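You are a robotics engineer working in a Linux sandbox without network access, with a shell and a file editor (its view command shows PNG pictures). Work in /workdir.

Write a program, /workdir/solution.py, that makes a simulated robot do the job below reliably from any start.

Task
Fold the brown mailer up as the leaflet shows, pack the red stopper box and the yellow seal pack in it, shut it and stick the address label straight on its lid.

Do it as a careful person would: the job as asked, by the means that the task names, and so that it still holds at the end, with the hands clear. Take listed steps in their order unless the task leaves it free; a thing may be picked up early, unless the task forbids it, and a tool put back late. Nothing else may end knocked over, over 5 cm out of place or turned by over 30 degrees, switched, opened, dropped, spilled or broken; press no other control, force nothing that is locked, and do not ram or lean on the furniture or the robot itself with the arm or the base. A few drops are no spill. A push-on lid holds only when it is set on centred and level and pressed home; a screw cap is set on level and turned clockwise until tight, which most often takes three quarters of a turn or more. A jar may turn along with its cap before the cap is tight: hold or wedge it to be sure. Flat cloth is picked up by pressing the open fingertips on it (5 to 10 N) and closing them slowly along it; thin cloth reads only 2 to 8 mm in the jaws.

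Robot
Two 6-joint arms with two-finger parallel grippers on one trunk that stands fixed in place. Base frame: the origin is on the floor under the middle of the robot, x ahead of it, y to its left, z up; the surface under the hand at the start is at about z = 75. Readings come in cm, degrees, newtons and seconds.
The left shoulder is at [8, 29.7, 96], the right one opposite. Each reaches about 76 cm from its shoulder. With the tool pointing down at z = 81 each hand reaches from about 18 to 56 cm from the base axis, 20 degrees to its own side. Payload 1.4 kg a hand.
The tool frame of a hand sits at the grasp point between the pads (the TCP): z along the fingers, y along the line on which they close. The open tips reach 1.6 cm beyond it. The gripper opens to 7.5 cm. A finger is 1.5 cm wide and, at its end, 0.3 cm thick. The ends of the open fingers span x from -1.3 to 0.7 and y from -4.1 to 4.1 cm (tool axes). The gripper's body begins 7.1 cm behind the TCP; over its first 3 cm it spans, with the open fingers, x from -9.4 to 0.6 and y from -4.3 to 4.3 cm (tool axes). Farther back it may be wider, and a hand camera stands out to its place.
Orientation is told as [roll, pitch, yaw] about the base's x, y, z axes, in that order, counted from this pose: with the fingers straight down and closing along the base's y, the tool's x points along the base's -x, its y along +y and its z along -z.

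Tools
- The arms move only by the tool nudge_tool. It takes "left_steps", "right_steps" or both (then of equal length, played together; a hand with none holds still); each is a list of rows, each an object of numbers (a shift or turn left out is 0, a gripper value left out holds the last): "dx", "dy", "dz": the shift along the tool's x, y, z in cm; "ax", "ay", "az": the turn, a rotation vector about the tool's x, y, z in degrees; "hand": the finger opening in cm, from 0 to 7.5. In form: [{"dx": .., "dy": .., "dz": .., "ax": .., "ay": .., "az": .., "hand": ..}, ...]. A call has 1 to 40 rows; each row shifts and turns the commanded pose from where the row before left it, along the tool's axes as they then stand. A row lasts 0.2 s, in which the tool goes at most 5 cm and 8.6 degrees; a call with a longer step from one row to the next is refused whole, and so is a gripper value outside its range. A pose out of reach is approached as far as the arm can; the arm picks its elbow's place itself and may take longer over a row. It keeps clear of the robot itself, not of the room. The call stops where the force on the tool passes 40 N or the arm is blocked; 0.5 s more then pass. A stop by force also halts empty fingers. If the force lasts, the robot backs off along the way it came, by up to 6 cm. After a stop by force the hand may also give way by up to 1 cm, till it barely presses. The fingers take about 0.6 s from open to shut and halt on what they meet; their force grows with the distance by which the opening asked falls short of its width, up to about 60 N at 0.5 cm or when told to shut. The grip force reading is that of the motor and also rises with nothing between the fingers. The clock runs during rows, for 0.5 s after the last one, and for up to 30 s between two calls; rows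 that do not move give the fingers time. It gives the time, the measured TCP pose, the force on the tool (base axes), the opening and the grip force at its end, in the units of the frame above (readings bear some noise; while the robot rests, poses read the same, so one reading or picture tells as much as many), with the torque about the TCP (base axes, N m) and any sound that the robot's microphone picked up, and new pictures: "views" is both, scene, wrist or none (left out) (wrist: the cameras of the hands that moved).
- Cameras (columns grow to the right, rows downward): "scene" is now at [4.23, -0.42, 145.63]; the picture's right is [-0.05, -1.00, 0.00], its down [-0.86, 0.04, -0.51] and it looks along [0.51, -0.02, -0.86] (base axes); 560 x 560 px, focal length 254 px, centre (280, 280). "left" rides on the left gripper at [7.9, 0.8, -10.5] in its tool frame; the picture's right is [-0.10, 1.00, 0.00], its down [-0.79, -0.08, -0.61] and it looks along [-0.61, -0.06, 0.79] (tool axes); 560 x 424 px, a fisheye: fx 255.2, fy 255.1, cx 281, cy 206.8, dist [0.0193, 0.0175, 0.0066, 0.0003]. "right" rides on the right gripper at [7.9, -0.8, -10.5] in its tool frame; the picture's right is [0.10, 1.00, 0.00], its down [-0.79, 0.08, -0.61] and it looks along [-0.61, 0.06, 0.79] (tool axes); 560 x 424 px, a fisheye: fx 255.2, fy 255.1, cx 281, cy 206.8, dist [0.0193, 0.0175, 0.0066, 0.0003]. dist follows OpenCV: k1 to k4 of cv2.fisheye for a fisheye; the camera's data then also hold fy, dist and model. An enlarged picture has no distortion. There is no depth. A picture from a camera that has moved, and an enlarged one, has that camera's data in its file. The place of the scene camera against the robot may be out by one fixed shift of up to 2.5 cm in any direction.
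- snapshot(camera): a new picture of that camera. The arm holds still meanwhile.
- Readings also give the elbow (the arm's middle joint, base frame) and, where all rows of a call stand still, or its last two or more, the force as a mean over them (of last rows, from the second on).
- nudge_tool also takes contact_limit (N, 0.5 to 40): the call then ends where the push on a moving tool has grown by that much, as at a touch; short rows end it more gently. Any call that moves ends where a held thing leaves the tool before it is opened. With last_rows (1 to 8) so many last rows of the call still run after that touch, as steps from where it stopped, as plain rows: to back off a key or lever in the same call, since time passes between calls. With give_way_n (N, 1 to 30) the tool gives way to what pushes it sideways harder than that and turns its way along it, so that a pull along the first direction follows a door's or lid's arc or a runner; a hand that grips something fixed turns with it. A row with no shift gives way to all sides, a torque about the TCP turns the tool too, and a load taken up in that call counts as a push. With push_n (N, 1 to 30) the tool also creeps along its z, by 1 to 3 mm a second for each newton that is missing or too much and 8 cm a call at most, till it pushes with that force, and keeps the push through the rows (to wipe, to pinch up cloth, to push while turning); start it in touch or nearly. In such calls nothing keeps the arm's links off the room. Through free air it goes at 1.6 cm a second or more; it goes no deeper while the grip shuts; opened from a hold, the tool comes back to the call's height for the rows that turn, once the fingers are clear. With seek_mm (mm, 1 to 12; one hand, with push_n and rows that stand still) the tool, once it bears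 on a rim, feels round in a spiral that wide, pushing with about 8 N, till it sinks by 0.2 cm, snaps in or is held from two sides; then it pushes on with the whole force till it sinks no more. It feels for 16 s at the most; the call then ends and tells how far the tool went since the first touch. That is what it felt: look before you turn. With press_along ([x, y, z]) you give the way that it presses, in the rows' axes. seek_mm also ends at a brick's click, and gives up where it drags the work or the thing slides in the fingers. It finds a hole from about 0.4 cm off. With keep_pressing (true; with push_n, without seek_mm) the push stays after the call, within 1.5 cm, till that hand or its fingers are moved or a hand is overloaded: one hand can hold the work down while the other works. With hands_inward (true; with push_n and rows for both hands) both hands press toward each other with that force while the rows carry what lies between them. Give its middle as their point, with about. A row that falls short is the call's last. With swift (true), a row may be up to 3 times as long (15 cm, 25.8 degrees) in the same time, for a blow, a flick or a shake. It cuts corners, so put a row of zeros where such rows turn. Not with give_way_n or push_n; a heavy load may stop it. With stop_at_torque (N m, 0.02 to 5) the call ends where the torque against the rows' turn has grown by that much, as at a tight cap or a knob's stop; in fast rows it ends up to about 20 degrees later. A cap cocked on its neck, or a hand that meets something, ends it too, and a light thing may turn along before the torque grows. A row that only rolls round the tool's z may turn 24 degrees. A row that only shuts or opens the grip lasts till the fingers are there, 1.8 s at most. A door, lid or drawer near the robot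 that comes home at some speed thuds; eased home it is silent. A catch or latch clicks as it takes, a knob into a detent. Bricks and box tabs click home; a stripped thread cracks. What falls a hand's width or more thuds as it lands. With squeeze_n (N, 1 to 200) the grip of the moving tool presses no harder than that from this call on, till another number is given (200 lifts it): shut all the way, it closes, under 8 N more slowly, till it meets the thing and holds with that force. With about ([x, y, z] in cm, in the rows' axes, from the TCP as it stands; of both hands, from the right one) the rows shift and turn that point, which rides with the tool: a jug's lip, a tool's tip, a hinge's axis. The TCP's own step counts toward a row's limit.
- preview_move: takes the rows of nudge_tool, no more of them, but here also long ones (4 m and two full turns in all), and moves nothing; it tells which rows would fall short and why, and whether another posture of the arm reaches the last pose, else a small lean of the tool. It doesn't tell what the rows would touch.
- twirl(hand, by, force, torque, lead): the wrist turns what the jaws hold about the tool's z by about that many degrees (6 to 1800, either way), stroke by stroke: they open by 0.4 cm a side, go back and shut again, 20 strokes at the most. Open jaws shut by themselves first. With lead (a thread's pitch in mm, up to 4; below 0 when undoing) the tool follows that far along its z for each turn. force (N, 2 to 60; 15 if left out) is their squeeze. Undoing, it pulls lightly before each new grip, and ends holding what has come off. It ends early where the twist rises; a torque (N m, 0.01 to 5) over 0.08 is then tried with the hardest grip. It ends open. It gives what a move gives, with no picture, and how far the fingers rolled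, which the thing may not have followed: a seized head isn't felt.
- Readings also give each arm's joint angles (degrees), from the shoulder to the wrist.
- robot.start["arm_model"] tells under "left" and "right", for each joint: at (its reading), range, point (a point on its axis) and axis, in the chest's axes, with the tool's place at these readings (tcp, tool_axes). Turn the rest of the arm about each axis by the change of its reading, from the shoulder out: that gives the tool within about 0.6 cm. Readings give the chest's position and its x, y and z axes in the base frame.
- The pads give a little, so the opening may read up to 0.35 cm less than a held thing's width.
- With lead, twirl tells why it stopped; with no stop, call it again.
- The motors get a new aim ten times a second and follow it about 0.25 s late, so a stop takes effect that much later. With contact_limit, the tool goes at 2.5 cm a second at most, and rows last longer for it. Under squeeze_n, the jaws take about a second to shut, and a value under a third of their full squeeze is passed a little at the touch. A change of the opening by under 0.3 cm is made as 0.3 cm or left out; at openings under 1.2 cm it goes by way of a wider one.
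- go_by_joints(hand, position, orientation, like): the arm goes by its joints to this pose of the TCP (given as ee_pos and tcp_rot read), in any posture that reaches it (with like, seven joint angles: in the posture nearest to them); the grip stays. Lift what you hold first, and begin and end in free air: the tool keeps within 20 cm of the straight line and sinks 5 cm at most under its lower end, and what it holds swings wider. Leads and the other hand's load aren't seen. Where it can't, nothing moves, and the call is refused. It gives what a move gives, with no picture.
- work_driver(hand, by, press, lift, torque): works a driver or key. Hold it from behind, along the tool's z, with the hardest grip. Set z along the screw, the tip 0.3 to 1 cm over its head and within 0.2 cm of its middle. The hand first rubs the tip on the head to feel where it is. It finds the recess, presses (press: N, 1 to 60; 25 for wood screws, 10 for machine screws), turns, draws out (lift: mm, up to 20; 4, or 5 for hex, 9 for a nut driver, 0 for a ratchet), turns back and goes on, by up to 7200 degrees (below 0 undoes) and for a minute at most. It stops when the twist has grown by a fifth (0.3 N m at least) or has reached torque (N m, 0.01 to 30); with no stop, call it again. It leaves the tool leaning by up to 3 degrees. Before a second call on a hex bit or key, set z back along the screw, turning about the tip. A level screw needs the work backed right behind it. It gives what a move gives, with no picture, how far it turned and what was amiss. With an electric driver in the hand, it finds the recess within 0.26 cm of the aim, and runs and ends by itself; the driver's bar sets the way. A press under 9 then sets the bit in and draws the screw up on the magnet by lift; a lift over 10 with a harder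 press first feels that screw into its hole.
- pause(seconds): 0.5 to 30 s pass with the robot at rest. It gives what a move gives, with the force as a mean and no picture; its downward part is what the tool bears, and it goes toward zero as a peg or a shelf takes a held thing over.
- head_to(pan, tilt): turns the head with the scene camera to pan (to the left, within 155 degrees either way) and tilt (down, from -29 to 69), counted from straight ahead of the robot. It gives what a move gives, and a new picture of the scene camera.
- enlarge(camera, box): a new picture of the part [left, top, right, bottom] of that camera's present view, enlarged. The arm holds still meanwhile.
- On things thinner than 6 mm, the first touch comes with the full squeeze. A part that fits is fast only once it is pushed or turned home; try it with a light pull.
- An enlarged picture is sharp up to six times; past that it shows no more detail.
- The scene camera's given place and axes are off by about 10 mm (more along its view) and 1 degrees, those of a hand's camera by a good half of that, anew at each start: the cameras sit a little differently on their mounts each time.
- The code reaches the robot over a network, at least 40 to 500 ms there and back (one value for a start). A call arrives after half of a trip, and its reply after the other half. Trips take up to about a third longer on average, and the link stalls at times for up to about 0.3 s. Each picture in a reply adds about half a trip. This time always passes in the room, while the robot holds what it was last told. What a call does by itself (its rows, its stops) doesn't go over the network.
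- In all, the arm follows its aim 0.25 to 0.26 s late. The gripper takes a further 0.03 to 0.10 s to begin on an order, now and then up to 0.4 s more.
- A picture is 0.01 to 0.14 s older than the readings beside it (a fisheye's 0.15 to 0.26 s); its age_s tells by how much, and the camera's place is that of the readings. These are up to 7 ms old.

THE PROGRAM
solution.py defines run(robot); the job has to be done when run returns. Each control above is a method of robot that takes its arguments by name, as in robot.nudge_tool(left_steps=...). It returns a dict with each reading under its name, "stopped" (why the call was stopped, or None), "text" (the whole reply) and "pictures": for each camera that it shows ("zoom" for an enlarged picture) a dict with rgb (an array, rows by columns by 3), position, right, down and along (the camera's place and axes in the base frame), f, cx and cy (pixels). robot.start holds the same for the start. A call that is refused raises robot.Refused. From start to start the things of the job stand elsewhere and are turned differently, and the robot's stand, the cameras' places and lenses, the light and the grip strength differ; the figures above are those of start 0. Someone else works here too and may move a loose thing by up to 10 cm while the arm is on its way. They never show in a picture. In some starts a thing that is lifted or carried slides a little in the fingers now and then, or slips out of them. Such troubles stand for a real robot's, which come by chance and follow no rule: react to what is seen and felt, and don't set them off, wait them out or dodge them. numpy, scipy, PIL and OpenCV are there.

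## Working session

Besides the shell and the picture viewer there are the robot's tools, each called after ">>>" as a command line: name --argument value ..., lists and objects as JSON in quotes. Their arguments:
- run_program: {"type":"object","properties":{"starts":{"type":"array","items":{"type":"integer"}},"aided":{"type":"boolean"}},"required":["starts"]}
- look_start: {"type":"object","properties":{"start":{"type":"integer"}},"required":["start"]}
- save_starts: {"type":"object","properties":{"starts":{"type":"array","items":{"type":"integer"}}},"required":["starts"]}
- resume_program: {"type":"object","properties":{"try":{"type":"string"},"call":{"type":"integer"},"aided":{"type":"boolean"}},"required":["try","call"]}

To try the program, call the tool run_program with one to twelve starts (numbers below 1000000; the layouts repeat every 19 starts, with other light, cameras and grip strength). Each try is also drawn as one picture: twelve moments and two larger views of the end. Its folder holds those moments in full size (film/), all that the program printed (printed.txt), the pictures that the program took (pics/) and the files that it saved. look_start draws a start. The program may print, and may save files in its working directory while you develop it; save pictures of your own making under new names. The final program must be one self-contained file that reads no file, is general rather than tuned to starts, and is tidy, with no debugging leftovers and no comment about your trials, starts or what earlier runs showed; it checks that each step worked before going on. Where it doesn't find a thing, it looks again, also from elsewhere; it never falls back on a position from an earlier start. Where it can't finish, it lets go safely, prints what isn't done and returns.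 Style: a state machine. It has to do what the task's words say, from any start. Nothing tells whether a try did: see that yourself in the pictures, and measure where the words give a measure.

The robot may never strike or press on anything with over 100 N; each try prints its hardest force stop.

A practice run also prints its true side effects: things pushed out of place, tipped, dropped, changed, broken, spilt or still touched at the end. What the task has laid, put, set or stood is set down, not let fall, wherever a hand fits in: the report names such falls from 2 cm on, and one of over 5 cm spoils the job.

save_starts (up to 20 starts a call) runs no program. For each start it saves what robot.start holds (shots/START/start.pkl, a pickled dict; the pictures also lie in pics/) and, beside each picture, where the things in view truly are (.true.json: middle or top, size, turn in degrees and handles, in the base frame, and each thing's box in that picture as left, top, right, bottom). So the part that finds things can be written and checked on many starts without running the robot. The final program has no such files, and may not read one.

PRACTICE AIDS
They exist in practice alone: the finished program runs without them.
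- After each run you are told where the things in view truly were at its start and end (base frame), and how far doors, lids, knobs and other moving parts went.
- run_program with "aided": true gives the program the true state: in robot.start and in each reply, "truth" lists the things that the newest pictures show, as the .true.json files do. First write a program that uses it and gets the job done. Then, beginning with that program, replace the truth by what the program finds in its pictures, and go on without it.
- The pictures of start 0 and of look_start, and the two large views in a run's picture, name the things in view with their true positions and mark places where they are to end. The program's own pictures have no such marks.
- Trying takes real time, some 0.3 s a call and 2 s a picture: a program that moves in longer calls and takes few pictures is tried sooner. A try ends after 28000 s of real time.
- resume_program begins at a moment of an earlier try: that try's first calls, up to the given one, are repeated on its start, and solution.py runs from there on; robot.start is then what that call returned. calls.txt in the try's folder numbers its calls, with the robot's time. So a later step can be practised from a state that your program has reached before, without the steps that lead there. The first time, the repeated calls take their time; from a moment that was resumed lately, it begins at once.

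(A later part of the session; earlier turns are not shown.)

>>> run_program --starts '[1,2,3,6,7,8,9,11,12,14,15,17]' --aided true

```text
start 1: the program ran to its end; ended at 543 s after 224 calls; force stops 0; side effects: none; picture: runs/039_start1/film.png
truly, at the start (base frame, cm): brown mailer middle [42.8, 10.3, 75.1], turned -58.0 degrees; red stopper box middle [39.3, 44.2, 76.4], turned 102.0 degrees; brown mailer inside top [43.1, 10.5, 75.3], turned -58.0 degrees; yellow seal pack middle [56.3, 44.5, 75.9], turned 173.0 degrees; address label middle [57.1, -29.1, 82.5], turned -114.0 degrees; brown mailer front wall middle [34.6, 5.2, 75.1], turned to 0.0 degrees (shut 90.0, open 0.0); brown mailer right front ear middle [41.2, -5.2, 75.1], turned to -0.0 degrees (shut 90.0, open 0.0); brown mailer left front ear middle [28.2, 15.6, 75.1], turned to -0.0 degrees (shut 90.0, open 0.0); brown mailer right outer wall middle [49.9, -1.0, 75.1], turned to 0.0 degrees (shut 90.0, open 0.0); brown mailer right wall top middle [52.0, -4.3, 75.1], turned to 0.0 degrees (shut 90.0, open 0.0); brown mailer left inner wall middle [31.6, 28.2, 75.1], turned to 0.0 degrees (shut 90.0, open 0.0); brown mailer right inner wall middle [54.0, -7.6, 75.1], turned to 0.0 degrees (shut 90.0, open 0.0); brown mailer left outer wall middle [35.7, 21.7, 75.1], turned to 0.0 degrees (shut 90.0, open 0.0); brown mailer left wall top middle [33.6, 25.0, 75.1], turned to 0.0 degrees (shut 90.0, open 0.0); brown mailer back wall middle [51.0, 15.5, 75.1], turned to -0.0 degrees (shut 90.0, open 0.0); brown mailer right back ear middle [57.4, 5.0, 75.1], turned to 0.0 degrees (shut 90.0, open 0.0)
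truly, at the end (base frame, cm): brown mailer middle [36.8, 2.5, 75.2], turned -88.0 degrees; red stopper box middle [39.3, 44.2, 76.4], turned 102.0 degrees; brown mailer inside top [37.2, 2.6, 75.3], turned -88.0 degrees; yellow seal pack middle [56.3, 44.5, 75.9], turned 173.0 degrees; address label middle [57.1, -29.1, 82.5], turned -114.0 degrees; brown mailer left back ear middle [46.0, 15.1, 75.7], turned to 10.6 degrees (shut 90.0, open 0.0); brown mailer right back ear middle [46.8, -9.4, 75.2], turned to 0.1 degrees (shut 90.0, open 0.0); brown mailer back wall middle [46.5, 2.9, 75.1], turned to 0.0 degrees (shut 90.0, open 0.0); brown mailer left outer wall middle [36.4, 15.9, 75.2], turned to 0.0 degrees (shut 90.0, open 0.0); brown mailer right outer wall middle [37.3, -10.9, 75.2], turned to 0.0 degrees (shut 90.0, open 0.0); brown mailer left wall top middle [36.2, 19.8, 75.2], turned to 0.0 degrees (shut 90.0, open 0.0); brown mailer left lid wing middle [55.7, 14.6, 75.2], turned to 0.1 degrees (shut 90.0, open 0.0); brown mailer right lid wing middle [56.5, -8.1, 75.2], turned to 0.1 degrees (shut 90.0, open 0.0); brown mailer right wall top middle [37.5, -14.7, 75.2], turned to -0.0 degrees (shut 90.0, open 0.0); brown mailer left inner wall middle [36.1, 23.6, 75.2], turned to -0.0 degrees (shut 90.0, open 0.0); brown mailer lid middle [56.1, 3.2, 75.2], turned to 0.0 degrees (shut 90.0, open 0.0)
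truly, parts that move: brown mailer front wall turns from 90 (shut) to 0 (open) degrees: 0 at the start, 0 to 0 on the way, -0 at the end; brown mailer right front ear turns from 90 (shut) to 0 (open) degrees: -0 at the start, -0 to -0 on the way, 0 at the end; brown mailer left front ear turns from 90 (shut) to 0 (open) degrees: -0 at the start, -0 to -0 on the way, 0 at the end; brown mailer right outer wall turns from 90 (shut) to 0 (open) degrees: 0 at the start, 0 to 0.1 on the way, 0 at the end; brown mailer right wall top turns from 90 (shut) to 0 (open) degrees: 0 at the start, 0 to 0 on the way, -0 at the end; brown mailer left inner wall turns from 90 (shut) to 0 (open) degrees: 0 at the start, 0 to 0 on the way, -0 at the end; brown mailer right inner wall turns from 90 (shut) to 0 (open) degrees: 0 at the start, 0 to 0 on the way, -0 at the end; brown mailer left outer wall turns from 90 (shut) to 0 (open) degrees: 0 at the start, 0 to 0 on the way, 0 at the end
Not done: the back ears; the front wall; the front ears; the back and left walls; the right wall; packing; shutting the lid; the label

start 2: the program ran to its end; ended at 190 s after 93 calls; force stops 0; side effects: none; picture: runs/039_start2/film.png
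truly, at the start (base frame, cm): brown mailer middle [41.4, 2.8, 75.1], turned -109.0 degrees; red stopper box middle [23.8, 29.3, 76.4], turned -47.0 degrees; brown mailer inside top [41.8, 2.7, 75.3], turned -109.0 degrees; yellow seal pack middle [39.1, 32.8, 75.9], turned -15.0 degrees; address label middle [33.8, -35.4, 82.5], turned -60.0 degrees; brown mailer right front ear middle [28.5, -5.7, 75.1], turned to -0.0 degrees (shut 90.0, open 0.0); brown mailer right outer wall middle [37.2, -9.9, 75.1], turned to 0.0 degrees (shut 90.0, open 0.0); brown mailer right wall top middle [35.9, -13.5, 75.1], turned to 0.0 degrees (shut 90.0, open 0.0); brown mailer left front ear middle [36.3, 17.5, 75.1], turned to -0.0 degrees (shut 90.0, open 0.0); brown mailer front wall middle [32.3, 5.9, 75.1], turned to 0.0 degrees (shut 90.0, open 0.0); brown mailer right inner wall middle [34.7, -17.2, 75.1], turned to 0.0 degrees (shut 90.0, open 0.0); brown mailer left outer wall middle [45.7, 15.5, 75.1], turned to 0.0 degrees (shut 90.0, open 0.0); brown mailer right back ear middle [46.6, -11.8, 75.1], turned to 0.0 degrees (shut 90.0, open 0.0); brown mailer left wall top middle [47.0, 19.2, 75.1], turned to 0.0 degrees (shut 90.0, open 0.0); brown mailer left inner wall middle [48.2, 22.8, 75.1], turned to 0.0 degrees (shut 90.0, open 0.0); brown mailer back wall middle [50.6, -0.3, 75.1], turned to -0.0 degrees (shut 90.0, open 0.0)
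truly, at the end (base frame, cm): brown mailer middle [35.3, 2.6, 75.1], turned -90.0 degrees; red stopper box middle [23.8, 29.3, 76.4], turned -47.0 degrees; brown mailer inside top [35.7, 2.6, 75.3], turned -90.0 degrees; yellow seal pack middle [38.7, 36.0, 75.9], turned 10.0 degrees; address label middle [33.8, -35.4, 82.5], turned -60.0 degrees; label feeder middle [37.3, -33.3, 78.7], turned -60.0 degrees; brown mailer left inner wall middle [35.3, 23.7, 75.2], turned to -0.0 degrees (shut 90.0, open 0.0); brown mailer left wall top middle [35.3, 19.9, 75.2], turned to -0.0 degrees (shut 90.0, open 0.0); brown mailer left front ear middle [25.7, 14.8, 75.2], turned to 0.4 degrees (shut 90.0, open 0.0); brown mailer right inner wall middle [35.4, -18.5, 75.2], turned to 0.2 degrees (shut 90.0, open 0.0); brown mailer left outer wall middle [35.3, 16.0, 75.2], turned to 0.0 degrees (shut 90.0, open 0.0); red scrap tray middle [41.5, -62.0, 76.7], turned -90.0 degrees; brown mailer right wall top middle [35.4, -14.7, 75.2], turned to 0.2 degrees (shut 90.0, open 0.0); brown mailer right front ear middle [25.8, -9.7, 75.2], turned to 0.0 degrees (shut 90.0, open 0.0); brown mailer right outer wall middle [35.4, -10.8, 75.2], turned to 0.0 degrees (shut 90.0, open 0.0); brown mailer left back ear middle [44.9, 12.4, 77.9], turned to 85.0 degrees (shut 90.0, open 0.0)
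truly, parts that move: brown mailer right front ear turns from 90 (shut) to 0 (open) degrees: -0 at the start, -0 to -0 on the way, 0 at the end; brown mailer right outer wall turns from 90 (shut) to 0 (open) degrees: 0 at the start, 0 to 0 on the way, 0 at the end; brown mailer right wall top turns from 90 (shut) to 0 (open) degrees: 0 at the start, 0 to 0.2 on the way, 0.2 at the end; brown mailer left front ear turns from 90 (shut) to 0 (open) degrees: -0 at the start, -0 to 0.4 on the way, 0.4 at the end; brown mailer front wall turns from 90 (shut) to 0 (open) degrees: 0 at the start, 0 to 0 on the way, 0 at the end; brown mailer right inner wall turns from 90 (shut) to 0 (open) degrees: 0 at the start, 0 to 0.2 on the way, 0.2 at the end; brown mailer left outer wall turns from 90 (shut) to 0 (open) degrees: 0 at the start, 0 to 0.5 on the way, 0 at the end; brown mailer right back ear turns from 90 (shut) to 0 (open) degrees: 0 at the start, 0 to 172 on the way, 91.4 at the end

start 3: the program ran to its end; ended at 234 s after 101 calls; force stops 0; side effects: none; picture: runs/039_start3/film.png
truly, at the start (base frame, cm): brown mailer middle [44.3, 1.6, 75.1], turned 158.0 degrees; red stopper box middle [55.6, 21.3, 76.4], turned -169.0 degrees; brown mailer inside top [44.1, 1.2, 75.3], turned 158.0 degrees; yellow seal pack middle [39.7, 36.7, 75.9], turned 28.0 degrees; address label middle [55.5, -36.0, 82.5], turned -112.0 degrees; brown mailer right back ear middle [29.3, -2.7, 75.1], turned to 0.0 degrees (shut 90.0, open 0.0); brown mailer right lid wing middle [26.5, -12.0, 75.1], turned to 0.0 degrees (shut 90.0, open 0.0); brown mailer back wall middle [40.6, -7.4, 75.1], turned to -0.0 degrees (shut 90.0, open 0.0); brown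 mailer lid middle [37.0, -16.2, 75.1], turned to -0.0 degrees (shut 90.0, open 0.0); brown mailer right outer wall middle [31.8, 6.6, 75.1], turned to 0.0 degrees (shut 90.0, open 0.0); brown mailer tuck flap middle [33.6, -24.7, 75.1], turned to -0.0 degrees (shut 90.0, open 0.0); brown mailer right wall top middle [28.2, 8.1, 75.1], turned to 0.0 degrees (shut 90.0, open 0.0); brown mailer right inner wall middle [24.7, 9.5, 75.1], turned to 0.0 degrees (shut 90.0, open 0.0); brown mailer right front ear middle [36.5, 15.1, 75.1], turned to -0.0 degrees (shut 90.0, open 0.0); brown mailer left lid wing middle [47.5, -20.5, 75.1], turned to 0.0 degrees (shut 90.0, open 0.0); brown mailer left back ear middle [52.0, -11.9, 75.1], turned to 0.0 degrees (shut 90.0, open 0.0)
truly, at the end (base frame, cm): brown mailer middle [37.6, 1.2, 75.1], turned -97.0 degrees; red stopper box middle [56.3, 29.0, 76.4], turned 139.0 degrees; brown mailer inside top [38.0, 1.1, 75.3], turned -97.0 degrees; yellow seal pack middle [39.7, 36.7, 75.9], turned 28.0 degrees; address label middle [55.5, -36.0, 82.5], turned -112.0 degrees; brown mailer right inner wall middle [35.0, -19.8, 75.2], turned to 0.0 degrees (shut 90.0, open 0.0); brown mailer left inner wall middle [40.3, 22.1, 75.2], turned to -0.1 degrees (shut 90.0, open 0.0); brown mailer left front ear middle [29.7, 14.5, 75.2], turned to 0.0 degrees (shut 90.0, open 0.0); brown mailer left wall top middle [39.8, 18.3, 75.2], turned to 0.1 degrees (shut 90.0, open 0.0); brown mailer right wall top middle [35.4, -16.0, 75.2], turned to 0.0 degrees (shut 90.0, open 0.0); brown mailer left outer wall middle [39.3, 14.5, 75.2], turned to 0.0 degrees (shut 90.0, open 0.0); brown mailer right front ear middle [26.6, -9.8, 75.2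], turned to 0.2 degrees (shut 90.0, open 0.0); brown mailer right outer wall middle [35.9, -12.1, 75.2], turned to 0.0 degrees (shut 90.0, open 0.0); red scrap tray middle [46.5, -62.0, 76.7], turned -90.0 degrees; label feeder middle [59.2, -37.4, 78.7], turned -112.0 degrees; brown mailer right back ear middle [45.9, -9.3, 77.9], turned to 92.3 degrees (shut 90.0, open 0.0)
truly, parts that move: brown mailer right back ear turns from 90 (shut) to 0 (open) degrees: 0 at the start, -0.1 to 172 on the way, 92.3 at the end; brown mailer right lid wing turns from 90 (shut) to 0 (open) degrees: 0 at the start, 0 to 0.1 on the way, 0 at the end; brown mailer back wall turns from 90 (shut) to 0 (open) degrees: -0 at the start, -0 to -0 on the way, 0 at the end; brown mailer lid turns from 90 (shut) to 0 (open) degrees: -0 at the start, -0 to -0 on the way, 0 at the end; brown mailer right outer wall turns from 90 (shut) to 0 (open) degrees: 0 at the start, 0 to 1.4 on the way, 0 at the end; brown mailer tuck flap turns from 90 (shut) to 0 (open) degrees: -0 at the start, -0 to 0.1 on the way, 0 at the end; brown mailer right wall top turns from 90 (shut) to 0 (open) degrees: 0 at the start, 0 to 0 on the way, 0 at the end; brown mailer right inner wall turns from 90 (shut) to 0 (open) degrees: 0 at the start, 0 to 0 on the way, 0 at the end
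Trouble in fold_back_ears: a finger came down on something beside the red stopper box

start 6: the program ran to its end; ended at 625 s after 248 calls; force stops 0; side effects: none; picture: runs/039_start6/film.png
truly, at the start (base frame, cm): brown mailer middle [38.5, 2.6, 75.1], turned -85.0 degrees; red stopper box middle [20.7, 21.5, 76.4], turned 98.0 degrees; brown mailer inside top [38.9, 2.6, 75.3], turned -85.0 degrees; yellow seal pack middle [52.5, 33.0, 75.9], turned 44.0 degrees; address label middle [51.2, -23.1, 82.5], turned -101.0 degrees; brown mailer left inner wall middle [36.8, 23.6, 75.1], turned to 0.0 degrees (shut 90.0, open 0.0); brown mailer left wall top middle [37.1, 19.8, 75.1], turned to 0.0 degrees (shut 90.0, open 0.0); brown mailer right front ear middle [30.0, -10.4, 75.1], turned to -0.0 degrees (shut 90.0, open 0.0); brown mailer front wall middle [28.9, 1.8, 75.1], turned to 0.0 degrees (shut 90.0, open 0.0); brown mailer left outer wall middle [37.5, 15.9, 75.1], turned to 0.0 degrees (shut 90.0, open 0.0); brown mailer left front ear middle [28.0, 14.0, 75.1], turned to -0.0 degrees (shut 90.0, open 0.0); brown mailer right outer wall middle [39.6, -10.8, 75.1], turned to 0.0 degrees (shut 90.0, open 0.0); brown mailer left back ear middle [47.1, 15.5, 75.1], turned to 0.0 degrees (shut 90.0, open 0.0); brown mailer right wall top middle [39.9, -14.7, 75.1], turned to 0.0 degrees (shut 90.0, open 0.0); brown mailer right inner wall middle [40.2, -18.5, 75.1], turned to 0.0 degrees (shut 90.0, open 0.0); brown mailer right back ear middle [49.0, -8.9, 75.1], turned to 0.0 degrees (shut 90.0, open 0.0)
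truly, at the end (base frame, cm): brown mailer middle [38.5, 2.6, 75.2], turned -85.0 degrees; red stopper box middle [20.7, 21.5, 76.4], turned 98.0 degrees; brown mailer inside top [38.9, 2.6, 75.3], turned -85.0 degrees; yellow seal pack middle [52.5, 33.0, 75.9], turned 44.0 degrees; address label middle [51.2, -23.1, 82.5], turned -101.0 degrees; brown mailer left back ear middle [47.1, 15.5, 75.5], turned to 6.6 degrees (shut 90.0, open 0.0); brown mailer right back ear middle [49.0, -8.9, 75.2], turned to 0.1 degrees (shut 90.0, open 0.0); brown mailer back wall middle [48.2, 3.3, 75.1], turned to 0.0 degrees (shut 90.0, open 0.0); brown mailer left outer wall middle [37.5, 15.9, 75.2], turned to 0.0 degrees (shut 90.0, open 0.0); brown mailer right outer wall middle [39.6, -10.8, 75.2], turned to 0.0 degrees (shut 90.0, open 0.0); brown mailer left wall top middle [37.1, 19.8, 75.2], turned to -0.0 degrees (shut 90.0, open 0.0); brown mailer right wall top middle [39.9, -14.7, 75.2], turned to -0.0 degrees (shut 90.0, open 0.0); brown mailer left lid wing middle [56.8, 15.4, 75.2], turned to -0.0 degrees (shut 90.0, open 0.0); brown mailer right lid wing middle [58.6, -7.2, 75.2], turned to 0.1 degrees (shut 90.0, open 0.0); brown mailer left inner wall middle [36.8, 23.6, 75.2], turned to -0.0 degrees (shut 90.0, open 0.0); brown mailer lid middle [57.7, 4.1, 75.2], turned to 0.0 degrees (shut 90.0, open 0.0)
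truly, parts that move: brown mailer left inner wall turns from 90 (shut) to 0 (open) degrees: 0 at the start, 0 to 0 on the way, -0 at the end; brown mailer left wall top turns from 90 (shut) to 0 (open) degrees: 0 at the start, 0 to 0 on the way, -0 at the end; brown mailer right front ear turns from 90 (shut) to 0 (open) degrees: -0 at the start, -0 to -0 on the way, -0 at the end; brown mailer front wall turns from 90 (shut) to 0 (open) degrees: 0 at the start, 0 to 0 on the way, -0 at the end; brown mailer left outer wall turns from 90 (shut) to 0 (open) degrees: 0 at the start, 0 to 0 on the way, 0 at the end; brown mailer left front ear turns from 90 (shut) to 0 (open) degrees: -0 at the start, -0 to -0 on the way, -0 at the end; brown mailer right outer wall turns from 90 (shut) to 0 (open) degrees: 0 at the start, 0 to 0 on the way, 0 at the end; brown mailer left back ear turns from 90 (shut) to 0 (open) degrees: 0 at the start, 0 to 6.6 on the way, 6.6 at the end
Trouble in fold_back_ears: the left back ear did not come up
Not done: the back ears; the front wall; the front ears; the back and left walls; the right wall; packing; shutting the lid; the label

start 7: the program ran to its end; ended at 206 s after 92 calls; force stops 0; side effects: none; picture: runs/039_start7/film.png
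truly, at the start (base frame, cm): brown mailer middle [35.5, -0.3, 75.1], turned -110.0 degrees; red stopper box middle [31.4, 26.4, 76.4], turned -50.0 degrees; brown mailer inside top [35.8, -0.4, 75.3], turned -110.0 degrees; yellow seal pack middle [64.3, 23.8, 75.9], turned 73.0 degrees; address label middle [50.8, -41.9, 82.5], turned -82.0 degrees; brown mailer right outer wall middle [30.9, -12.9, 75.1], turned to 0.0 degrees (shut 90.0, open 0.0); brown mailer right wall top middle [29.6, -16.6, 75.1], turned to 0.0 degrees (shut 90.0, open 0.0); brown mailer right inner wall middle [28.3, -20.2, 75.1], turned to 0.0 degrees (shut 90.0, open 0.0); brown mailer right front ear middle [22.3, -8.6, 75.1], turned to -0.0 degrees (shut 90.0, open 0.0); brown mailer right back ear middle [40.3, -15.1, 75.1], turned to 0.0 degrees (shut 90.0, open 0.0); brown mailer left front ear middle [30.6, 14.5, 75.1], turned to -0.0 degrees (shut 90.0, open 0.0); brown mailer front wall middle [26.4, 3.0, 75.1], turned to 0.0 degrees (shut 90.0, open 0.0); brown mailer back wall middle [44.6, -3.6, 75.1], turned to -0.0 degrees (shut 90.0, open 0.0); brown mailer left outer wall middle [40.0, 12.3, 75.1], turned to 0.0 degrees (shut 90.0, open 0.0); brown mailer left wall top middle [41.3, 16.0, 75.1], turned to 0.0 degrees (shut 90.0, open 0.0); brown mailer right lid wing middle [49.7, -17.5, 75.1], turned to 0.0 degrees (shut 90.0, open 0.0)
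truly, at the end (base frame, cm): brown mailer middle [35.5, -0.3, 75.2], turned -110.0 degrees; red stopper box middle [29.7, 33.8, 76.4], turned 48.0 degrees; brown mailer inside top [35.8, -0.4, 75.3], turned -110.0 degrees; yellow seal pack middle [64.1, 24.6, 75.9], turned -1.0 degrees; address label middle [50.8, -41.9, 82.5], turned -82.0 degrees; brown mailer right inner wall middle [28.3, -20.2, 75.2], turned to -0.0 degrees (shut 90.0, open 0.0); brown mailer right wall top middle [29.6, -16.6, 75.2], turned to -0.0 degrees (shut 90.0, open 0.0); brown mailer left front ear middle [30.6, 14.5, 75.2], turned to -0.0 degrees (shut 90.0, open 0.0); brown mailer right outer wall middle [30.9, -12.9, 75.2], turned to 0.0 degrees (shut 90.0, open 0.0); brown mailer left inner wall middle [42.6, 19.6, 75.2], turned to -0.0 degrees (shut 90.0, open 0.0); label feeder middle [54.8, -41.3, 78.7], turned -82.0 degrees; brown mailer left wall top middle [41.3, 16.0, 75.2], turned to -0.0 degrees (shut 90.0, open 0.0); brown mailer right front ear middle [22.3, -8.6, 75.2], turned to -0.0 degrees (shut 90.0, open 0.0); brown mailer right back ear middle [41.3, -12.4, 77.9], turned to 91.6 degrees (shut 90.0, open 0.0); red scrap tray middle [41.5, -67.0, 76.7], turned -90.0 degrees; brown mailer left outer wall middle [40.0, 12.3, 75.2], turned to 0.0 degrees (shut 90.0, open 0.0)
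truly, parts that move: brown mailer right outer wall turns from 90 (shut) to 0 (open) degrees: 0 at the start, 0 to 0 on the way, 0 at the end; brown mailer right wall top turns from 90 (shut) to 0 (open) degrees: 0 at the start, 0 to 0 on the way, -0 at the end; brown mailer right inner wall turns from 90 (shut) to 0 (open) degrees: 0 at the start, 0 to 0 on the way, -0 at the end; brown mailer right front ear turns from 90 (shut) to 0 (open) degrees: -0 at the start, -0 to -0 on the way, -0 at the end; brown mailer right back ear turns from 90 (shut) to 0 (open) degrees: 0 at the start, 0 to 172 on the way, 91.6 at the end; brown mailer left front ear turns from 90 (shut) to 0 (open) degrees: -0 at the start, -0 to -0 on the way, -0 at the end; brown mailer front wall turns from 90 (shut) to 0 (open) degrees: 0 at the start, 0 to 0 on the way, -0 at the end; brown mailer back wall turns from 90 (shut) to 0 (open) degrees: -0 at the start, -0 to -0 on the way, 0 at the end

start 8: the program ran to its end; ended at 301 s after 132 calls; force stops 0; side effects: none; picture: runs/039_start8/film.png
truly, at the start (base frame, cm): brown mailer middle [43.3, -5.8, 75.1], turned -43.0 degrees; red stopper box middle [46.4, 30.1, 76.4], turned -48.0 degrees; brown mailer inside top [43.6, -5.5, 75.3], turned -43.0 degrees; yellow seal pack middle [63.4, 29.9, 75.9], turned -147.0 degrees; address label middle [45.5, -36.3, 82.5], turned -79.0 degrees; brown mailer left inner wall middle [27.8, 8.5, 75.1], turned to 0.0 degrees (shut 90.0, open 0.0); brown mailer front wall middle [36.8, -12.9, 75.1], turned to 0.0 degrees (shut 90.0, open 0.0); brown mailer left wall top middle [30.6, 5.9, 75.1], turned to 0.0 degrees (shut 90.0, open 0.0); brown mailer left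 front ear middle [27.8, -4.5, 75.1], turned to -0.0 degrees (shut 90.0, open 0.0); brown mailer left outer wall middle [33.5, 3.3, 75.1], turned to 0.0 degrees (shut 90.0, open 0.0); brown mailer left back ear middle [40.8, 9.5, 75.1], turned to 0.0 degrees (shut 90.0, open 0.0); brown mailer left lid wing middle [48.1, 16.1, 75.1], turned to 0.0 degrees (shut 90.0, open 0.0); brown mailer right front ear middle [45.8, -21.1, 75.1], turned to -0.0 degrees (shut 90.0, open 0.0); brown mailer back wall middle [49.9, 1.3, 75.1], turned to -0.0 degrees (shut 90.0, open 0.0); brown mailer right outer wall middle [53.2, -14.9, 75.1], turned to 0.0 degrees (shut 90.0, open 0.0); brown mailer lid middle [56.4, 8.3, 75.1], turned to -0.0 degrees (shut 90.0, open 0.0)
truly, at the end (base frame, cm): brown mailer middle [37.5, 2.3, 75.1], turned -85.0 degrees; red stopper box middle [49.6, 33.5, 76.4], turned -35.0 degrees; brown mailer inside top [37.9, 2.4, 75.3], turned -85.0 degrees; yellow seal pack middle [63.4, 29.9, 75.9], turned -147.0 degrees; address label middle [45.5, -36.3, 82.5], turned -79.0 degrees; brown mailer left inner wall middle [35.5, 23.4, 75.2], turned to 0.0 degrees (shut 90.0, open 0.0); label feeder middle [49.5, -35.5, 78.7], turned -79.0 degrees; brown mailer left wall top middle [35.9, 19.6, 75.2], turned to 0.0 degrees (shut 90.0, open 0.0); brown mailer right inner wall middle [39.5, -18.7, 75.2], turned to 0.0 degrees (shut 90.0, open 0.0); brown mailer left front ear middle [26.8, 13.6, 75.2], turned to 0.0 degrees (shut 90.0, open 0.0); brown mailer left outer wall middle [36.2, 15.7, 75.2], turned to 0.0 degrees (shut 90.0, open 0.0); brown mailer right front ear middle [29.1, -10.8, 75.2], turned to 0.0 degrees (shut 90.0, open 0.0); brown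 mailer right wall top middle [39.1, -14.9, 75.2], turned to 0.1 degrees (shut 90.0, open 0.0); brown mailer right outer wall middle [38.7, -11.0, 75.2], turned to 0.0 degrees (shut 90.0, open 0.0); red scrap tray middle [51.5, -62.0, 76.7], turned -90.0 degrees; brown mailer left back ear middle [46.1, 12.8, 77.9], turned to 88.7 degrees (shut 90.0, open 0.0)
truly, parts that move: brown mailer left inner wall turns from 90 (shut) to 0 (open) degrees: 0 at the start, 0 to 0 on the way, 0 at the end; brown mailer front wall turns from 90 (shut) to 0 (open) degrees: 0 at the start, 0 to 0 on the way, 0 at the end; brown mailer left wall top turns from 90 (shut) to 0 (open) degrees: 0 at the start, 0 to 0 on the way, 0 at the end; brown mailer left front ear turns from 90 (shut) to 0 (open) degrees: -0 at the start, -0 to -0 on the way, 0 at the end; brown mailer left outer wall turns from 90 (shut) to 0 (open) degrees: 0 at the start, 0 to 0 on the way, 0 at the end; brown mailer left back ear turns from 90 (shut) to 0 (open) degrees: 0 at the start, 0 to 171.6 on the way, 88.7 at the end; brown mailer left lid wing turns from 90 (shut) to 0 (open) degrees: 0 at the start, 0 to 0.1 on the way, 0.1 at the end; brown mailer right front ear turns from 90 (shut) to 0 (open) degrees: -0 at the start, -0.1 to -0 on the way, 0 at the end
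Trouble in survey: found no room to work on the mailer
Trouble in survey: found no room to work on the mailer

start 9: the program ran to its end; ended at 165 s after 78 calls; force stops 0; side effects: none; picture: runs/039_start9/film.png
truly, at the start (base frame, cm): brown mailer middle [35.9, -0.1, 75.1], turned -85.0 degrees; red stopper box middle [49.5, 30.2, 76.4], turned 166.0 degrees; brown mailer inside top [36.3, 0.0, 75.3], turned -85.0 degrees; yellow seal pack middle [71.4, 25.8, 75.9], turned 138.0 degrees; address label middle [41.0, -39.5, 82.5], turned -91.0 degrees; brown mailer right front ear middle [27.5, -13.1, 75.1], turned to -0.0 degrees (shut 90.0, open 0.0); brown mailer right outer wall middle [37.1, -13.4, 75.1], turned to 0.0 degrees (shut 90.0, open 0.0); brown mailer front wall middle [26.2, -0.9, 75.1], turned to 0.0 degrees (shut 90.0, open 0.0); brown mailer right wall top middle [37.5, -17.3, 75.1], turned to 0.0 degrees (shut 90.0, open 0.0); brown mailer right inner wall middle [37.8, -21.1, 75.1], turned to 0.0 degrees (shut 90.0, open 0.0); brown mailer right back ear middle [46.5, -11.4, 75.1], turned to 0.0 degrees (shut 90.0, open 0.0); brown mailer back wall middle [45.5, 0.8, 75.1], turned to -0.0 degrees (shut 90.0, open 0.0); brown mailer left front ear middle [25.2, 11.3, 75.1], turned to -0.0 degrees (shut 90.0, open 0.0); brown mailer left outer wall middle [34.6, 13.3, 75.1], turned to 0.0 degrees (shut 90.0, open 0.0); brown mailer right lid wing middle [56.1, -9.6, 75.1], turned to 0.0 degrees (shut 90.0, open 0.0); brown mailer left back ear middle [44.3, 13.0, 75.1], turned to 0.0 degrees (shut 90.0, open 0.0)
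truly, at the end (base frame, cm): brown mailer middle [35.9, 0.0, 75.2], turned -85.0 degrees; red stopper box middle [52.9, 32.1, 76.4], turned 163.0 degrees; brown mailer inside top [36.3, 0.0, 75.3], turned -85.0 degrees; yellow seal pack middle [71.4, 25.8, 75.9], turned 138.0 degrees; address label middle [41.0, -39.5, 82.5], turned -91.0 degrees; label feeder middle [45.0, -39.6, 78.7], turned -91.0 degrees; brown mailer left inner wall middle [33.9, 21.0, 75.2], turned to -0.0 degrees (shut 90.0, open 0.0); brown mailer right inner wall middle [37.8, -21.1, 75.2], turned to -0.0 degrees (shut 90.0, open 0.0); brown mailer left wall top middle [34.3, 17.2, 75.2], turned to -0.0 degrees (shut 90.0, open 0.0); brown mailer right wall top middle [37.5, -17.3, 75.2], turned to -0.0 degrees (shut 90.0, open 0.0); brown mailer right front ear middle [27.5, -13.1, 75.2], turned to -0.0 degrees (shut 90.0, open 0.0); brown mailer left front ear middle [25.2, 11.3, 75.2], turned to -0.0 degrees (shut 90.0, open 0.0); brown mailer left outer wall middle [34.6, 13.3, 75.2], turned to 0.0 degrees (shut 90.0, open 0.0); brown mailer right outer wall middle [37.1, -13.4, 75.2], turned to 0.0 degrees (shut 90.0, open 0.0); brown mailer left back ear middle [44.5, 10.4, 77.9], turned to 86.6 degrees (shut 90.0, open 0.0)
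truly, parts that move: brown mailer right front ear turns from 90 (shut) to 0 (open) degrees: -0 at the start, -0 to -0 on the way, -0 at the end; brown mailer right outer wall turns from 90 (shut) to 0 (open) degrees: 0 at the start, 0 to 0 on the way, 0 at the end; brown mailer front wall turns from 90 (shut) to 0 (open) degrees: 0 at the start, 0 to 0 on the way, -0 at the end; brown mailer right wall top turns from 90 (shut) to 0 (open) degrees: 0 at the start, 0 to 0 on the way, -0 at the end; brown mailer right inner wall turns from 90 (shut) to 0 (open) degrees: 0 at the start, 0 to 0 on the way, -0 at the end; brown mailer right back ear turns from 90 (shut) to 0 (open) degrees: 0 at the start, 0 to 172 on the way, 91.2 at the end; brown mailer back wall turns from 90 (shut) to 0 (open) degrees: -0 at the start, -0 to -0 on the way, 0 at the end; brown mailer left front ear turns from 90 (shut) to 0 (open) degrees: -0 at the start, -0 to -0 on the way, -0 at the end

start 11: the program ran to its end; ended at 265 s after 126 calls; force stops 0; side effects: sp mailer back is still touched; picture: runs/039_start11/film.png
truly, at the start (base frame, cm): brown mailer middle [33.3, 12.1, 75.1], turned -96.0 degrees; red stopper box middle [69.1, 27.0, 76.4], turned -125.0 degrees; brown mailer inside top [33.7, 12.0, 75.3], turned -96.0 degrees; yellow seal pack middle [51.8, 33.5, 75.9], turned 13.0 degrees; address label middle [38.4, -38.3, 82.5], turned -67.0 degrees; brown mailer right wall top middle [31.6, -5.1, 75.1], turned to 0.0 degrees (shut 90.0, open 0.0); brown mailer left outer wall middle [34.7, 25.4, 75.1], turned to 0.0 degrees (shut 90.0, open 0.0); brown mailer right inner wall middle [31.2, -8.9, 75.1], turned to 0.0 degrees (shut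 90.0, open 0.0); brown mailer right outer wall middle [31.9, -1.2, 75.1], turned to 0.0 degrees (shut 90.0, open 0.0); brown mailer left front ear middle [25.1, 25.3, 75.1], turned to -0.0 degrees (shut 90.0, open 0.0); brown mailer left wall top middle [35.1, 29.3, 75.1], turned to 0.0 degrees (shut 90.0, open 0.0); brown mailer right front ear middle [22.5, 0.9, 75.1], turned to -0.0 degrees (shut 90.0, open 0.0); brown mailer left inner wall middle [35.5, 33.1, 75.1], turned to 0.0 degrees (shut 90.0, open 0.0); brown mailer left back ear middle [44.1, 23.3, 75.1], turned to 0.0 degrees (shut 90.0, open 0.0); brown mailer front wall middle [23.7, 13.1, 75.1], turned to 0.0 degrees (shut 90.0, open 0.0); brown mailer right back ear middle [41.6, -1.1, 75.1], turned to 0.0 degrees (shut 90.0, open 0.0)
truly, at the end (base frame, cm): brown mailer middle [33.3, 12.1, 75.2], turned -96.0 degrees; red stopper box middle [69.1, 27.0, 76.4], turned -125.0 degrees; brown mailer inside top [33.7, 12.0, 75.3], turned -96.0 degrees; yellow seal pack middle [52.6, 32.5, 75.9], turned -36.0 degrees; address label middle [38.4, -38.3, 82.5], turned -67.0 degrees; brown mailer right back ear middle [41.6, -1.1, 75.2], turned to 0.0 degrees (shut 90.0, open 0.0); brown mailer back wall middle [43.0, 11.1, 75.1], turned to 0.0 degrees (shut 90.0, open 0.0); brown mailer left back ear middle [44.1, 23.3, 75.2], turned to 0.0 degrees (shut 90.0, open 0.0); brown mailer right outer wall middle [31.9, -1.3, 75.2], turned to 0.0 degrees (shut 90.0, open 0.0); brown mailer left wall top middle [35.1, 29.3, 75.2], turned to -0.0 degrees (shut 90.0, open 0.0); brown mailer left inner wall middle [35.5, 33.1, 75.2], turned to -0.0 degrees (shut 90.0, open 0.0); brown mailer left outer wall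 middle [34.7, 25.4, 75.2], turned to 0.0 degrees (shut 90.0, open 0.0); brown mailer right lid wing middle [51.3, -1.2, 75.2], turned to 0.0 degrees (shut 90.0, open 0.0); brown mailer right wall top middle [31.5, -5.1, 75.2], turned to -0.0 degrees (shut 90.0, open 0.0); brown mailer lid middle [52.5, 10.1, 75.2], turned to -0.0 degrees (shut 90.0, open 0.0); brown mailer left lid wing middle [53.7, 21.4, 75.2], turned to -0.0 degrees (shut 90.0, open 0.0)
truly, parts that move: brown mailer right wall top turns from 90 (shut) to 0 (open) degrees: 0 at the start, 0 to 0 on the way, -0 at the end; brown mailer left outer wall turns from 90 (shut) to 0 (open) degrees: 0 at the start, 0 to 0 on the way, 0 at the end; brown mailer right inner wall turns from 90 (shut) to 0 (open) degrees: 0 at the start, 0 to 0 on the way, -0 at the end; brown mailer right outer wall turns from 90 (shut) to 0 (open) degrees: 0 at the start, 0 to 0 on the way, 0 at the end; brown mailer left front ear turns from 90 (shut) to 0 (open) degrees: -0 at the start, -0 to -0 on the way, -0 at the end; brown mailer left wall top turns from 90 (shut) to 0 (open) degrees: 0 at the start, 0 to 0 on the way, -0 at the end; brown mailer right front ear turns from 90 (shut) to 0 (open) degrees: -0 at the start, -0 to -0 on the way, -0 at the end; brown mailer left inner wall turns from 90 (shut) to 0 (open) degrees: 0 at the start, 0 to 0 on the way, -0 at the end
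Trouble in fold_back_ears: the left back ear did not come up
Trouble in fold_back_ears: the left back ear did not come up
Trouble in fold_back_ears: the left back ear did not come up

start 12: the program ran to its end; ended at 152 s after 75 calls; force stops 0; side effects: none; picture: runs/039_start12/film.png
truly, at the start (base frame, cm): brown mailer middle [43.9, -4.7, 75.1], turned 141.0 degrees; red stopper box middle [39.8, 24.2, 76.4], turned 167.0 degrees; brown mailer inside top [43.7, -5.0, 75.3], turned 141.0 degrees; yellow seal pack middle [62.0, 17.2, 75.9], turned -81.0 degrees; address label middle [50.8, -35.2, 82.5], turned -81.0 degrees; brown mailer lid middle [31.7, -19.5, 75.1], turned to -0.0 degrees (shut 90.0, open 0.0); brown mailer right lid wing middle [22.9, -12.3, 75.1], turned to 0.0 degrees (shut 90.0, open 0.0); brown mailer back wall middle [37.8, -12.2, 75.1], turned to -0.0 degrees (shut 90.0, open 0.0); brown mailer right back ear middle [28.4, -4.3, 75.1], turned to 0.0 degrees (shut 90.0, open 0.0); brown mailer right inner wall middle [27.6, 8.7, 75.1], turned to 0.0 degrees (shut 90.0, open 0.0); brown mailer right wall top middle [30.6, 6.3, 75.1], turned to 0.0 degrees (shut 90.0, open 0.0); brown mailer tuck flap middle [25.9, -26.6, 75.1], turned to -0.0 degrees (shut 90.0, open 0.0); brown mailer right outer wall middle [33.6, 3.8, 75.1], turned to 0.0 degrees (shut 90.0, open 0.0); brown mailer left lid wing middle [40.5, -26.8, 75.1], turned to 0.0 degrees (shut 90.0, open 0.0); brown mailer right front ear middle [40.6, 10.5, 75.1], turned to -0.0 degrees (shut 90.0, open 0.0); brown mailer left back ear middle [47.3, -19.9, 75.1], turned to 0.0 degrees (shut 90.0, open 0.0)
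truly, at the end (base frame, cm): brown mailer middle [43.9, -4.7, 75.1], turned 141.0 degrees; red stopper box middle [39.8, 24.2, 76.4], turned 167.0 degrees; brown mailer inside top [43.7, -5.0, 75.3], turned 141.0 degrees; yellow seal pack middle [61.0, 26.0, 75.9], turned -4.0 degrees; address label middle [50.8, -35.2, 82.5], turned -81.0 degrees; brown mailer right front ear middle [40.6, 10.5, 75.1], turned to -0.0 degrees (shut 90.0, open 0.0); brown mailer right wall top middle [30.6, 6.3, 75.1], turned to 0.0 degrees (shut 90.0, open 0.0); brown mailer right inner wall middle [27.6, 8.7, 75.1], turned to 0.0 degrees (shut 90.0, open 0.0); brown mailer right outer wall middle [33.6, 3.8, 75.1], turned to 0.0 degrees (shut 90.0, open 0.0); brown mailer front wall middle [50.1, 2.8, 75.1], turned to 0.0 degrees (shut 90.0, open 0.0); brown mailer right back ear middle [28.4, -4.3, 75.1], turned to 0.0 degrees (shut 90.0, open 0.0); brown mailer back wall middle [37.8, -12.2, 75.1], turned to -0.0 degrees (shut 90.0, open 0.0); brown mailer right lid wing middle [22.9, -12.3, 75.1], turned to 0.0 degrees (shut 90.0, open 0.0); brown mailer left front ear middle [59.5, -5.1, 75.1], turned to -0.0 degrees (shut 90.0, open 0.0); brown mailer left outer wall middle [54.3, -13.2, 75.1], turned to 0.0 degrees (shut 90.0, open 0.0); brown mailer lid middle [31.7, -19.5, 75.1], turned to -0.0 degrees (shut 90.0, open 0.0)
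truly, parts that move: brown mailer lid turns from 90 (shut) to 0 (open) degrees: -0 at the start, -0 to -0 on the way, -0 at the end; brown mailer right lid wing turns from 90 (shut) to 0 (open) degrees: 0 at the start, 0 to 0 on the way, 0 at the end; brown mailer back wall turns from 90 (shut) to 0 (open) degrees: -0 at the start, -0 to -0 on the way, -0 at the end; brown mailer right back ear turns from 90 (shut) to 0 (open) degrees: 0 at the start, 0 to 0 on the way, 0 at the end; brown mailer right inner wall turns from 90 (shut) to 0 (open) degrees: 0 at the start, 0 to 0 on the way, 0 at the end; brown mailer right wall top turns from 90 (shut) to 0 (open) degrees: 0 at the start, 0 to 0 on the way, 0 at the end; brown mailer tuck flap turns from 90 (shut) to 0 (open) degrees: -0 at the start, -0 to -0 on the way, -0 at the end; brown mailer right outer wall turns from 90 (shut) to 0 (open) degrees: 0 at the start, 0 to 0 on the way, 0 at the end
Trouble in fold_back_ears: a pose was out of reach
While letting go: a pose was out of reach
Trouble in fold_back_ears: a pose was out of reach
While letting go: a pose was out of reach
Trouble in fold_back_ears: a pose was out of reach

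start 14: the program ran to its end; ended at 302 s after 135 calls; force stops 0; side effects: sp mailer back is still touched; picture: runs/039_start14/film.png
truly, at the start (base frame, cm): brown mailer middle [29.6, -0.4, 75.1], turned -97.0 degrees; red stopper box middle [35.9, 31.1, 76.4], turned 163.0 degrees; brown mailer inside top [29.9, -0.5, 75.3], turned -97.0 degrees; yellow seal pack middle [49.7, 22.2, 75.9], turned 112.0 degrees; address label middle [53.0, -27.5, 82.5], turned -96.0 degrees; brown mailer left inner wall middle [32.2, 20.5, 75.1], turned to 0.0 degrees (shut 90.0, open 0.0); brown mailer right outer wall middle [27.9, -13.7, 75.1], turned to 0.0 degrees (shut 90.0, open 0.0); brown mailer left wall top middle [31.7, 16.7, 75.1], turned to 0.0 degrees (shut 90.0, open 0.0); brown mailer right back ear middle [37.5, -13.8, 75.1], turned to 0.0 degrees (shut 90.0, open 0.0); brown mailer right wall top middle [27.4, -17.6, 75.1], turned to 0.0 degrees (shut 90.0, open 0.0); brown mailer left outer wall middle [31.2, 12.8, 75.1], turned to 0.0 degrees (shut 90.0, open 0.0); brown mailer left back ear middle [40.6, 10.5, 75.1], turned to 0.0 degrees (shut 90.0, open 0.0); brown mailer right inner wall middle [26.9, -21.4, 75.1], turned to 0.0 degrees (shut 90.0, open 0.0); brown mailer right front ear middle [18.5, -11.4, 75.1], turned to -0.0 degrees (shut 90.0, open 0.0); brown mailer back wall middle [39.2, -1.7, 75.1], turned to -0.0 degrees (shut 90.0, open 0.0); brown mailer left front ear middle [21.6, 12.9, 75.1], turned to -0.0 degrees (shut 90.0, open 0.0)
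truly, at the end (base frame, cm): brown mailer middle [29.5, -0.4, 75.2], turned -97.0 degrees; red stopper box middle [34.5, 35.0, 76.4], turned -151.0 degrees; brown mailer inside top [29.9, -0.5, 75.3], turned -97.0 degrees; yellow seal pack middle [57.2, 27.6, 75.9], turned 177.0 degrees; address label middle [53.0, -27.5, 82.5], turned -96.0 degrees; brown mailer right back ear middle [37.5, -13.8, 75.2], turned to 0.0 degrees (shut 90.0, open 0.0); brown mailer back wall middle [39.2, -1.7, 75.1], turned to 0.0 degrees (shut 90.0, open 0.0); brown mailer left back ear middle [40.6, 10.5, 75.1], turned to 0.0 degrees (shut 90.0, open 0.0); brown mailer left wall top middle [31.7, 16.7, 75.2], turned to -0.0 degrees (shut 90.0, open 0.0); brown mailer right outer wall middle [27.9, -13.7, 75.2], turned to 0.0 degrees (shut 90.0, open 0.0); brown mailer left inner wall middle [32.2, 20.5, 75.2], turned to -0.0 degrees (shut 90.0, open 0.0); brown mailer left outer wall middle [31.2, 12.9, 75.2], turned to -0.0 degrees (shut 90.0, open 0.0); brown mailer right lid wing middle [47.2, -14.1, 75.2], turned to 0.0 degrees (shut 90.0, open 0.0); brown mailer lid middle [48.6, -2.9, 75.1], turned to 0.0 degrees (shut 90.0, open 0.0); brown mailer right wall top middle [27.4, -17.6, 75.2], turned to -0.0 degrees (shut 90.0, open 0.0); brown mailer left lid wing middle [50.1, 8.4, 75.2], turned to 0.0 degrees (shut 90.0, open 0.0)
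truly, parts that move: brown mailer left inner wall turns from 90 (shut) to 0 (open) degrees: 0 at the start, 0 to 0 on the way, -0 at the end; brown mailer right outer wall turns from 90 (shut) to 0 (open) degrees: 0 at the start, 0 to 0 on the way, 0 at the end; brown mailer left wall top turns from 90 (shut) to 0 (open) degrees: 0 at the start, 0 to 0 on the way, -0 at the end; brown mailer right back ear turns from 90 (shut) to 0 (open) degrees: 0 at the start, 0 to 0 on the way, 0 at the end; brown mailer right wall top turns from 90 (shut) to 0 (open) degrees: 0 at the start, 0 to 0 on the way, -0 at the end; brown mailer left outer wall turns from 90 (shut) to 0 (open) degrees: 0 at the start, 0 to 0 on the way, -0 at the end; brown mailer left back ear turns from 90 (shut) to 0 (open) degrees: 0 at the start, 0 to 0 on the way, 0 at the end; brown mailer right inner wall turns from 90 (shut) to 0 (open) degrees: 0 at the start, 0 to 0 on the way, -0 at the end
Trouble in fold_back_ears: the left back ear did not come up
Trouble in fold_back_ears: the left back ear did not come up
Trouble in fold_back_ears: the left back ear did not come up

start 15: the program ran to its end; ended at 146 s after 71 calls; force stops 0; side effects: none; picture: runs/039_start15/film.png
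truly, at the start (base frame, cm): brown mailer middle [39.4, 16.7, 75.1], turned -61.0 degrees; red stopper box middle [24.4, 46.2, 76.4], turned 148.0 degrees; brown mailer inside top [39.7, 16.9, 75.3], turned -61.0 degrees; yellow seal pack middle [50.8, 46.7, 75.9], turned -82.0 degrees; address label middle [36.4, -29.4, 82.5], turned -95.0 degrees; brown mailer right front ear middle [37.0, 1.3, 75.1], turned to -0.0 degrees (shut 90.0, open 0.0); brown mailer front wall middle [30.9, 11.9, 75.1], turned to 0.0 degrees (shut 90.0, open 0.0); brown mailer left wall top middle [30.9, 31.7, 75.1], turned to 0.0 degrees (shut 90.0, open 0.0); brown mailer left outer wall middle [32.8, 28.3, 75.1], turned to 0.0 degrees (shut 90.0, open 0.0); brown mailer left inner wall middle [29.0, 35.0, 75.1], turned to 0.0 degrees (shut 90.0, open 0.0); brown mailer left front ear middle [25.0, 22.6, 75.1], turned to -0.0 degrees (shut 90.0, open 0.0); brown mailer right outer wall middle [45.9, 5.0, 75.1], turned to 0.0 degrees (shut 90.0, open 0.0); brown mailer right wall top middle [47.8, 1.6, 75.1], turned to 0.0 degrees (shut 90.0, open 0.0); brown mailer left back ear middle [41.7, 32.0, 75.1], turned to 0.0 degrees (shut 90.0, open 0.0); brown mailer right inner wall middle [49.7, -1.7, 75.1], turned to 0.0 degrees (shut 90.0, open 0.0); brown mailer back wall middle [47.8, 21.4, 75.1], turned to -0.0 degrees (shut 90.0, open 0.0)
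truly, at the end (base frame, cm): brown mailer middle [39.4, 16.7, 75.1], turned -61.0 degrees; red stopper box middle [24.4, 46.2, 76.4], turned 148.0 degrees; brown mailer inside top [39.7, 16.9, 75.3], turned -61.0 degrees; yellow seal pack middle [50.8, 46.7, 75.9], turned -82.0 degrees; address label middle [36.4, -29.4, 82.5], turned -95.0 degrees; brown mailer left inner wall middle [29.0, 35.0, 75.1], turned to 0.0 degrees (shut 90.0, open 0.0); brown mailer left wall top middle [30.9, 31.7, 75.1], turned to 0.0 degrees (shut 90.0, open 0.0); brown mailer left outer wall middle [32.8, 28.3, 75.1], turned to 0.0 degrees (shut 90.0, open 0.0); brown mailer left front ear middle [25.0, 22.6, 75.1], turned to -0.0 degrees (shut 90.0, open 0.0); label feeder middle [40.4, -29.8, 78.7], turned -95.0 degrees; brown mailer left back ear middle [41.7, 32.0, 75.1], turned to 0.0 degrees (shut 90.0, open 0.0); red scrap tray middle [41.5, -52.0, 76.7], turned -90.0 degrees; brown mailer left lid wing middle [50.6, 36.0, 75.1], turned to 0.0 degrees (shut 90.0, open 0.0); brown mailer front wall middle [30.9, 11.9, 75.1], turned to 0.0 degrees (shut 90.0, open 0.0); brown mailer back wall middle [47.8, 21.4, 75.1], turned to -0.0 degrees (shut 90.0, open 0.0); brown mailer lid middle [56.1, 26.1, 75.1], turned to -0.0 degrees (shut 90.0, open 0.0)
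truly, parts that move: brown mailer right front ear turns from 90 (shut) to 0 (open) degrees: -0 at the start, -0 to -0 on the way, -0 at the end; brown mailer front wall turns from 90 (shut) to 0 (open) degrees: 0 at the start, 0 to 0 on the way, 0 at the end; brown mailer left wall top turns from 90 (shut) to 0 (open) degrees: 0 at the start, 0 to 0 on the way, 0 at the end; brown mailer left outer wall turns from 90 (shut) to 0 (open) degrees: 0 at the start, 0 to 0 on the way, 0 at the end; brown mailer left inner wall turns from 90 (shut) to 0 (open) degrees: 0 at the start, 0 to 0 on the way, 0 at the end; brown mailer left front ear turns from 90 (shut) to 0 (open) degrees: -0 at the start, -0 to -0 on the way, -0 at the end; brown mailer right outer wall turns from 90 (shut) to 0 (open) degrees: 0 at the start, 0 to 0 on the way, 0 at the end; brown mailer right wall top turns from 90 (shut) to 0 (open) degrees: 0 at the start, 0 to 0 on the way, 0 at the end
Trouble in survey: found no room to work on the mailer
Trouble in survey: found no room to work on the mailer
Trouble in survey: found no room to work on the mailer

start 17: the program ran to its end; ended at 158 s after 94 calls; force stops 0; side effects: none; picture: runs/039_start17/film.png
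truly, at the start (base frame, cm): brown mailer middle [41.4, -2.8, 75.1], turned -81.0 degrees; red stopper box middle [53.2, 23.1, 76.4], turned -175.0 degrees; brown mailer inside top [41.8, -2.7, 75.3], turned -81.0 degrees; yellow seal pack middle [75.7, 12.2, 75.9], turned -44.0 degrees; address label middle [59.4, -33.2, 82.5], turned -107.0 degrees; brown mailer right front ear middle [33.9, -16.4, 75.1], turned to -0.0 degrees (shut 90.0, open 0.0); brown mailer left inner wall middle [38.2, 18.1, 75.1], turned to 0.0 degrees (shut 90.0, open 0.0); brown mailer left wall top middle [38.8, 14.3, 75.1], turned to 0.0 degrees (shut 90.0, open 0.0); brown mailer right outer wall middle [43.5, -16.0, 75.1], turned to 0.0 degrees (shut 90.0, open 0.0); brown mailer left outer wall middle [39.4, 10.5, 75.1], turned to 0.0 degrees (shut 90.0, open 0.0); brown mailer right wall top middle [44.1, -19.9, 75.1], turned to 0.0 degrees (shut 90.0, open 0.0); brown mailer right inner wall middle [44.7, -23.6, 75.1], turned to 0.0 degrees (shut 90.0, open 0.0); brown mailer left front ear middle [30.1, 7.9, 75.1], turned to -0.0 degrees (shut 90.0, open 0.0); brown mailer front wall middle [31.9, -4.3, 75.1], turned to 0.0 degrees (shut 90.0, open 0.0); brown mailer left back ear middle [49.0, 10.8, 75.1], turned to 0.0 degrees (shut 90.0, open 0.0); brown mailer right back ear middle [52.8, -13.4, 75.1], turned to 0.0 degrees (shut 90.0, open 0.0)
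truly, at the end (base frame, cm): brown mailer middle [41.4, -2.8, 75.1], turned -81.0 degrees; red stopper box middle [53.2, 23.1, 76.4], turned -175.0 degrees; brown mailer inside top [41.8, -2.7, 75.3], turned -81.0 degrees; yellow seal pack middle [75.7, 12.2, 75.9], turned -44.0 degrees; address label middle [59.4, -33.2, 82.5], turned -107.0 degrees; brown mailer right front ear middle [33.9, -16.4, 75.1], turned to -0.0 degrees (shut 90.0, open 0.0); brown mailer left inner wall middle [38.2, 18.1, 75.1], turned to 0.0 degrees (shut 90.0, open 0.0); brown mailer right inner wall middle [44.7, -23.6, 75.1], turned to 0.0 degrees (shut 90.0, open 0.0); brown mailer right wall top middle [44.1, -19.9, 75.1], turned to 0.0 degrees (shut 90.0, open 0.0); brown mailer left wall top middle [38.8, 14.3, 75.1], turned to 0.0 degrees (shut 90.0, open 0.0); brown mailer right outer wall middle [43.5, -16.0, 75.1], turned to 0.0 degrees (shut 90.0, open 0.0); brown mailer left front ear middle [30.1, 7.9, 75.1], turned to -0.0 degrees (shut 90.0, open 0.0); brown mailer left outer wall middle [39.4, 10.5, 75.1], turned to 0.0 degrees (shut 90.0, open 0.0); brown mailer front wall middle [31.9, -4.3, 75.1], turned to 0.0 degrees (shut 90.0, open 0.0)
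truly, parts that move: brown mailer right front ear turns from 90 (shut) to 0 (open) degrees: -0 at the start, -0 to -0 on the way, -0 at the end; brown mailer left inner wall turns from 90 (shut) to 0 (open) degrees: 0 at the start, 0 to 0 on the way, 0 at the end; brown mailer left wall top turns from 90 (shut) to 0 (open) degrees: 0 at the start, 0 to 0 on the way, 0 at the end; brown mailer right outer wall turns from 90 (shut) to 0 (open) degrees: 0 at the start, 0 to 0 on the way, 0 at the end; brown mailer left outer wall turns from 90 (shut) to 0 (open) degrees: 0 at the start, 0 to 0 on the way, 0 at the end; brown mailer right wall top turns from 90 (shut) to 0 (open) degrees: 0 at the start, 0 to 0 on the way, 0 at the end; brown mailer right inner wall turns from 90 (shut) to 0 (open) degrees: 0 at the start, 0 to 0 on the way, 0 at the end; brown mailer left front ear turns from 90 (shut) to 0 (open) degrees: -0 at the start, -0 to -0 on the way, -0 at the end
Trouble in survey: did not find the red stopper box
Trouble in survey: did not find the red stopper box
Trouble in survey: did not find the red stopper box
```

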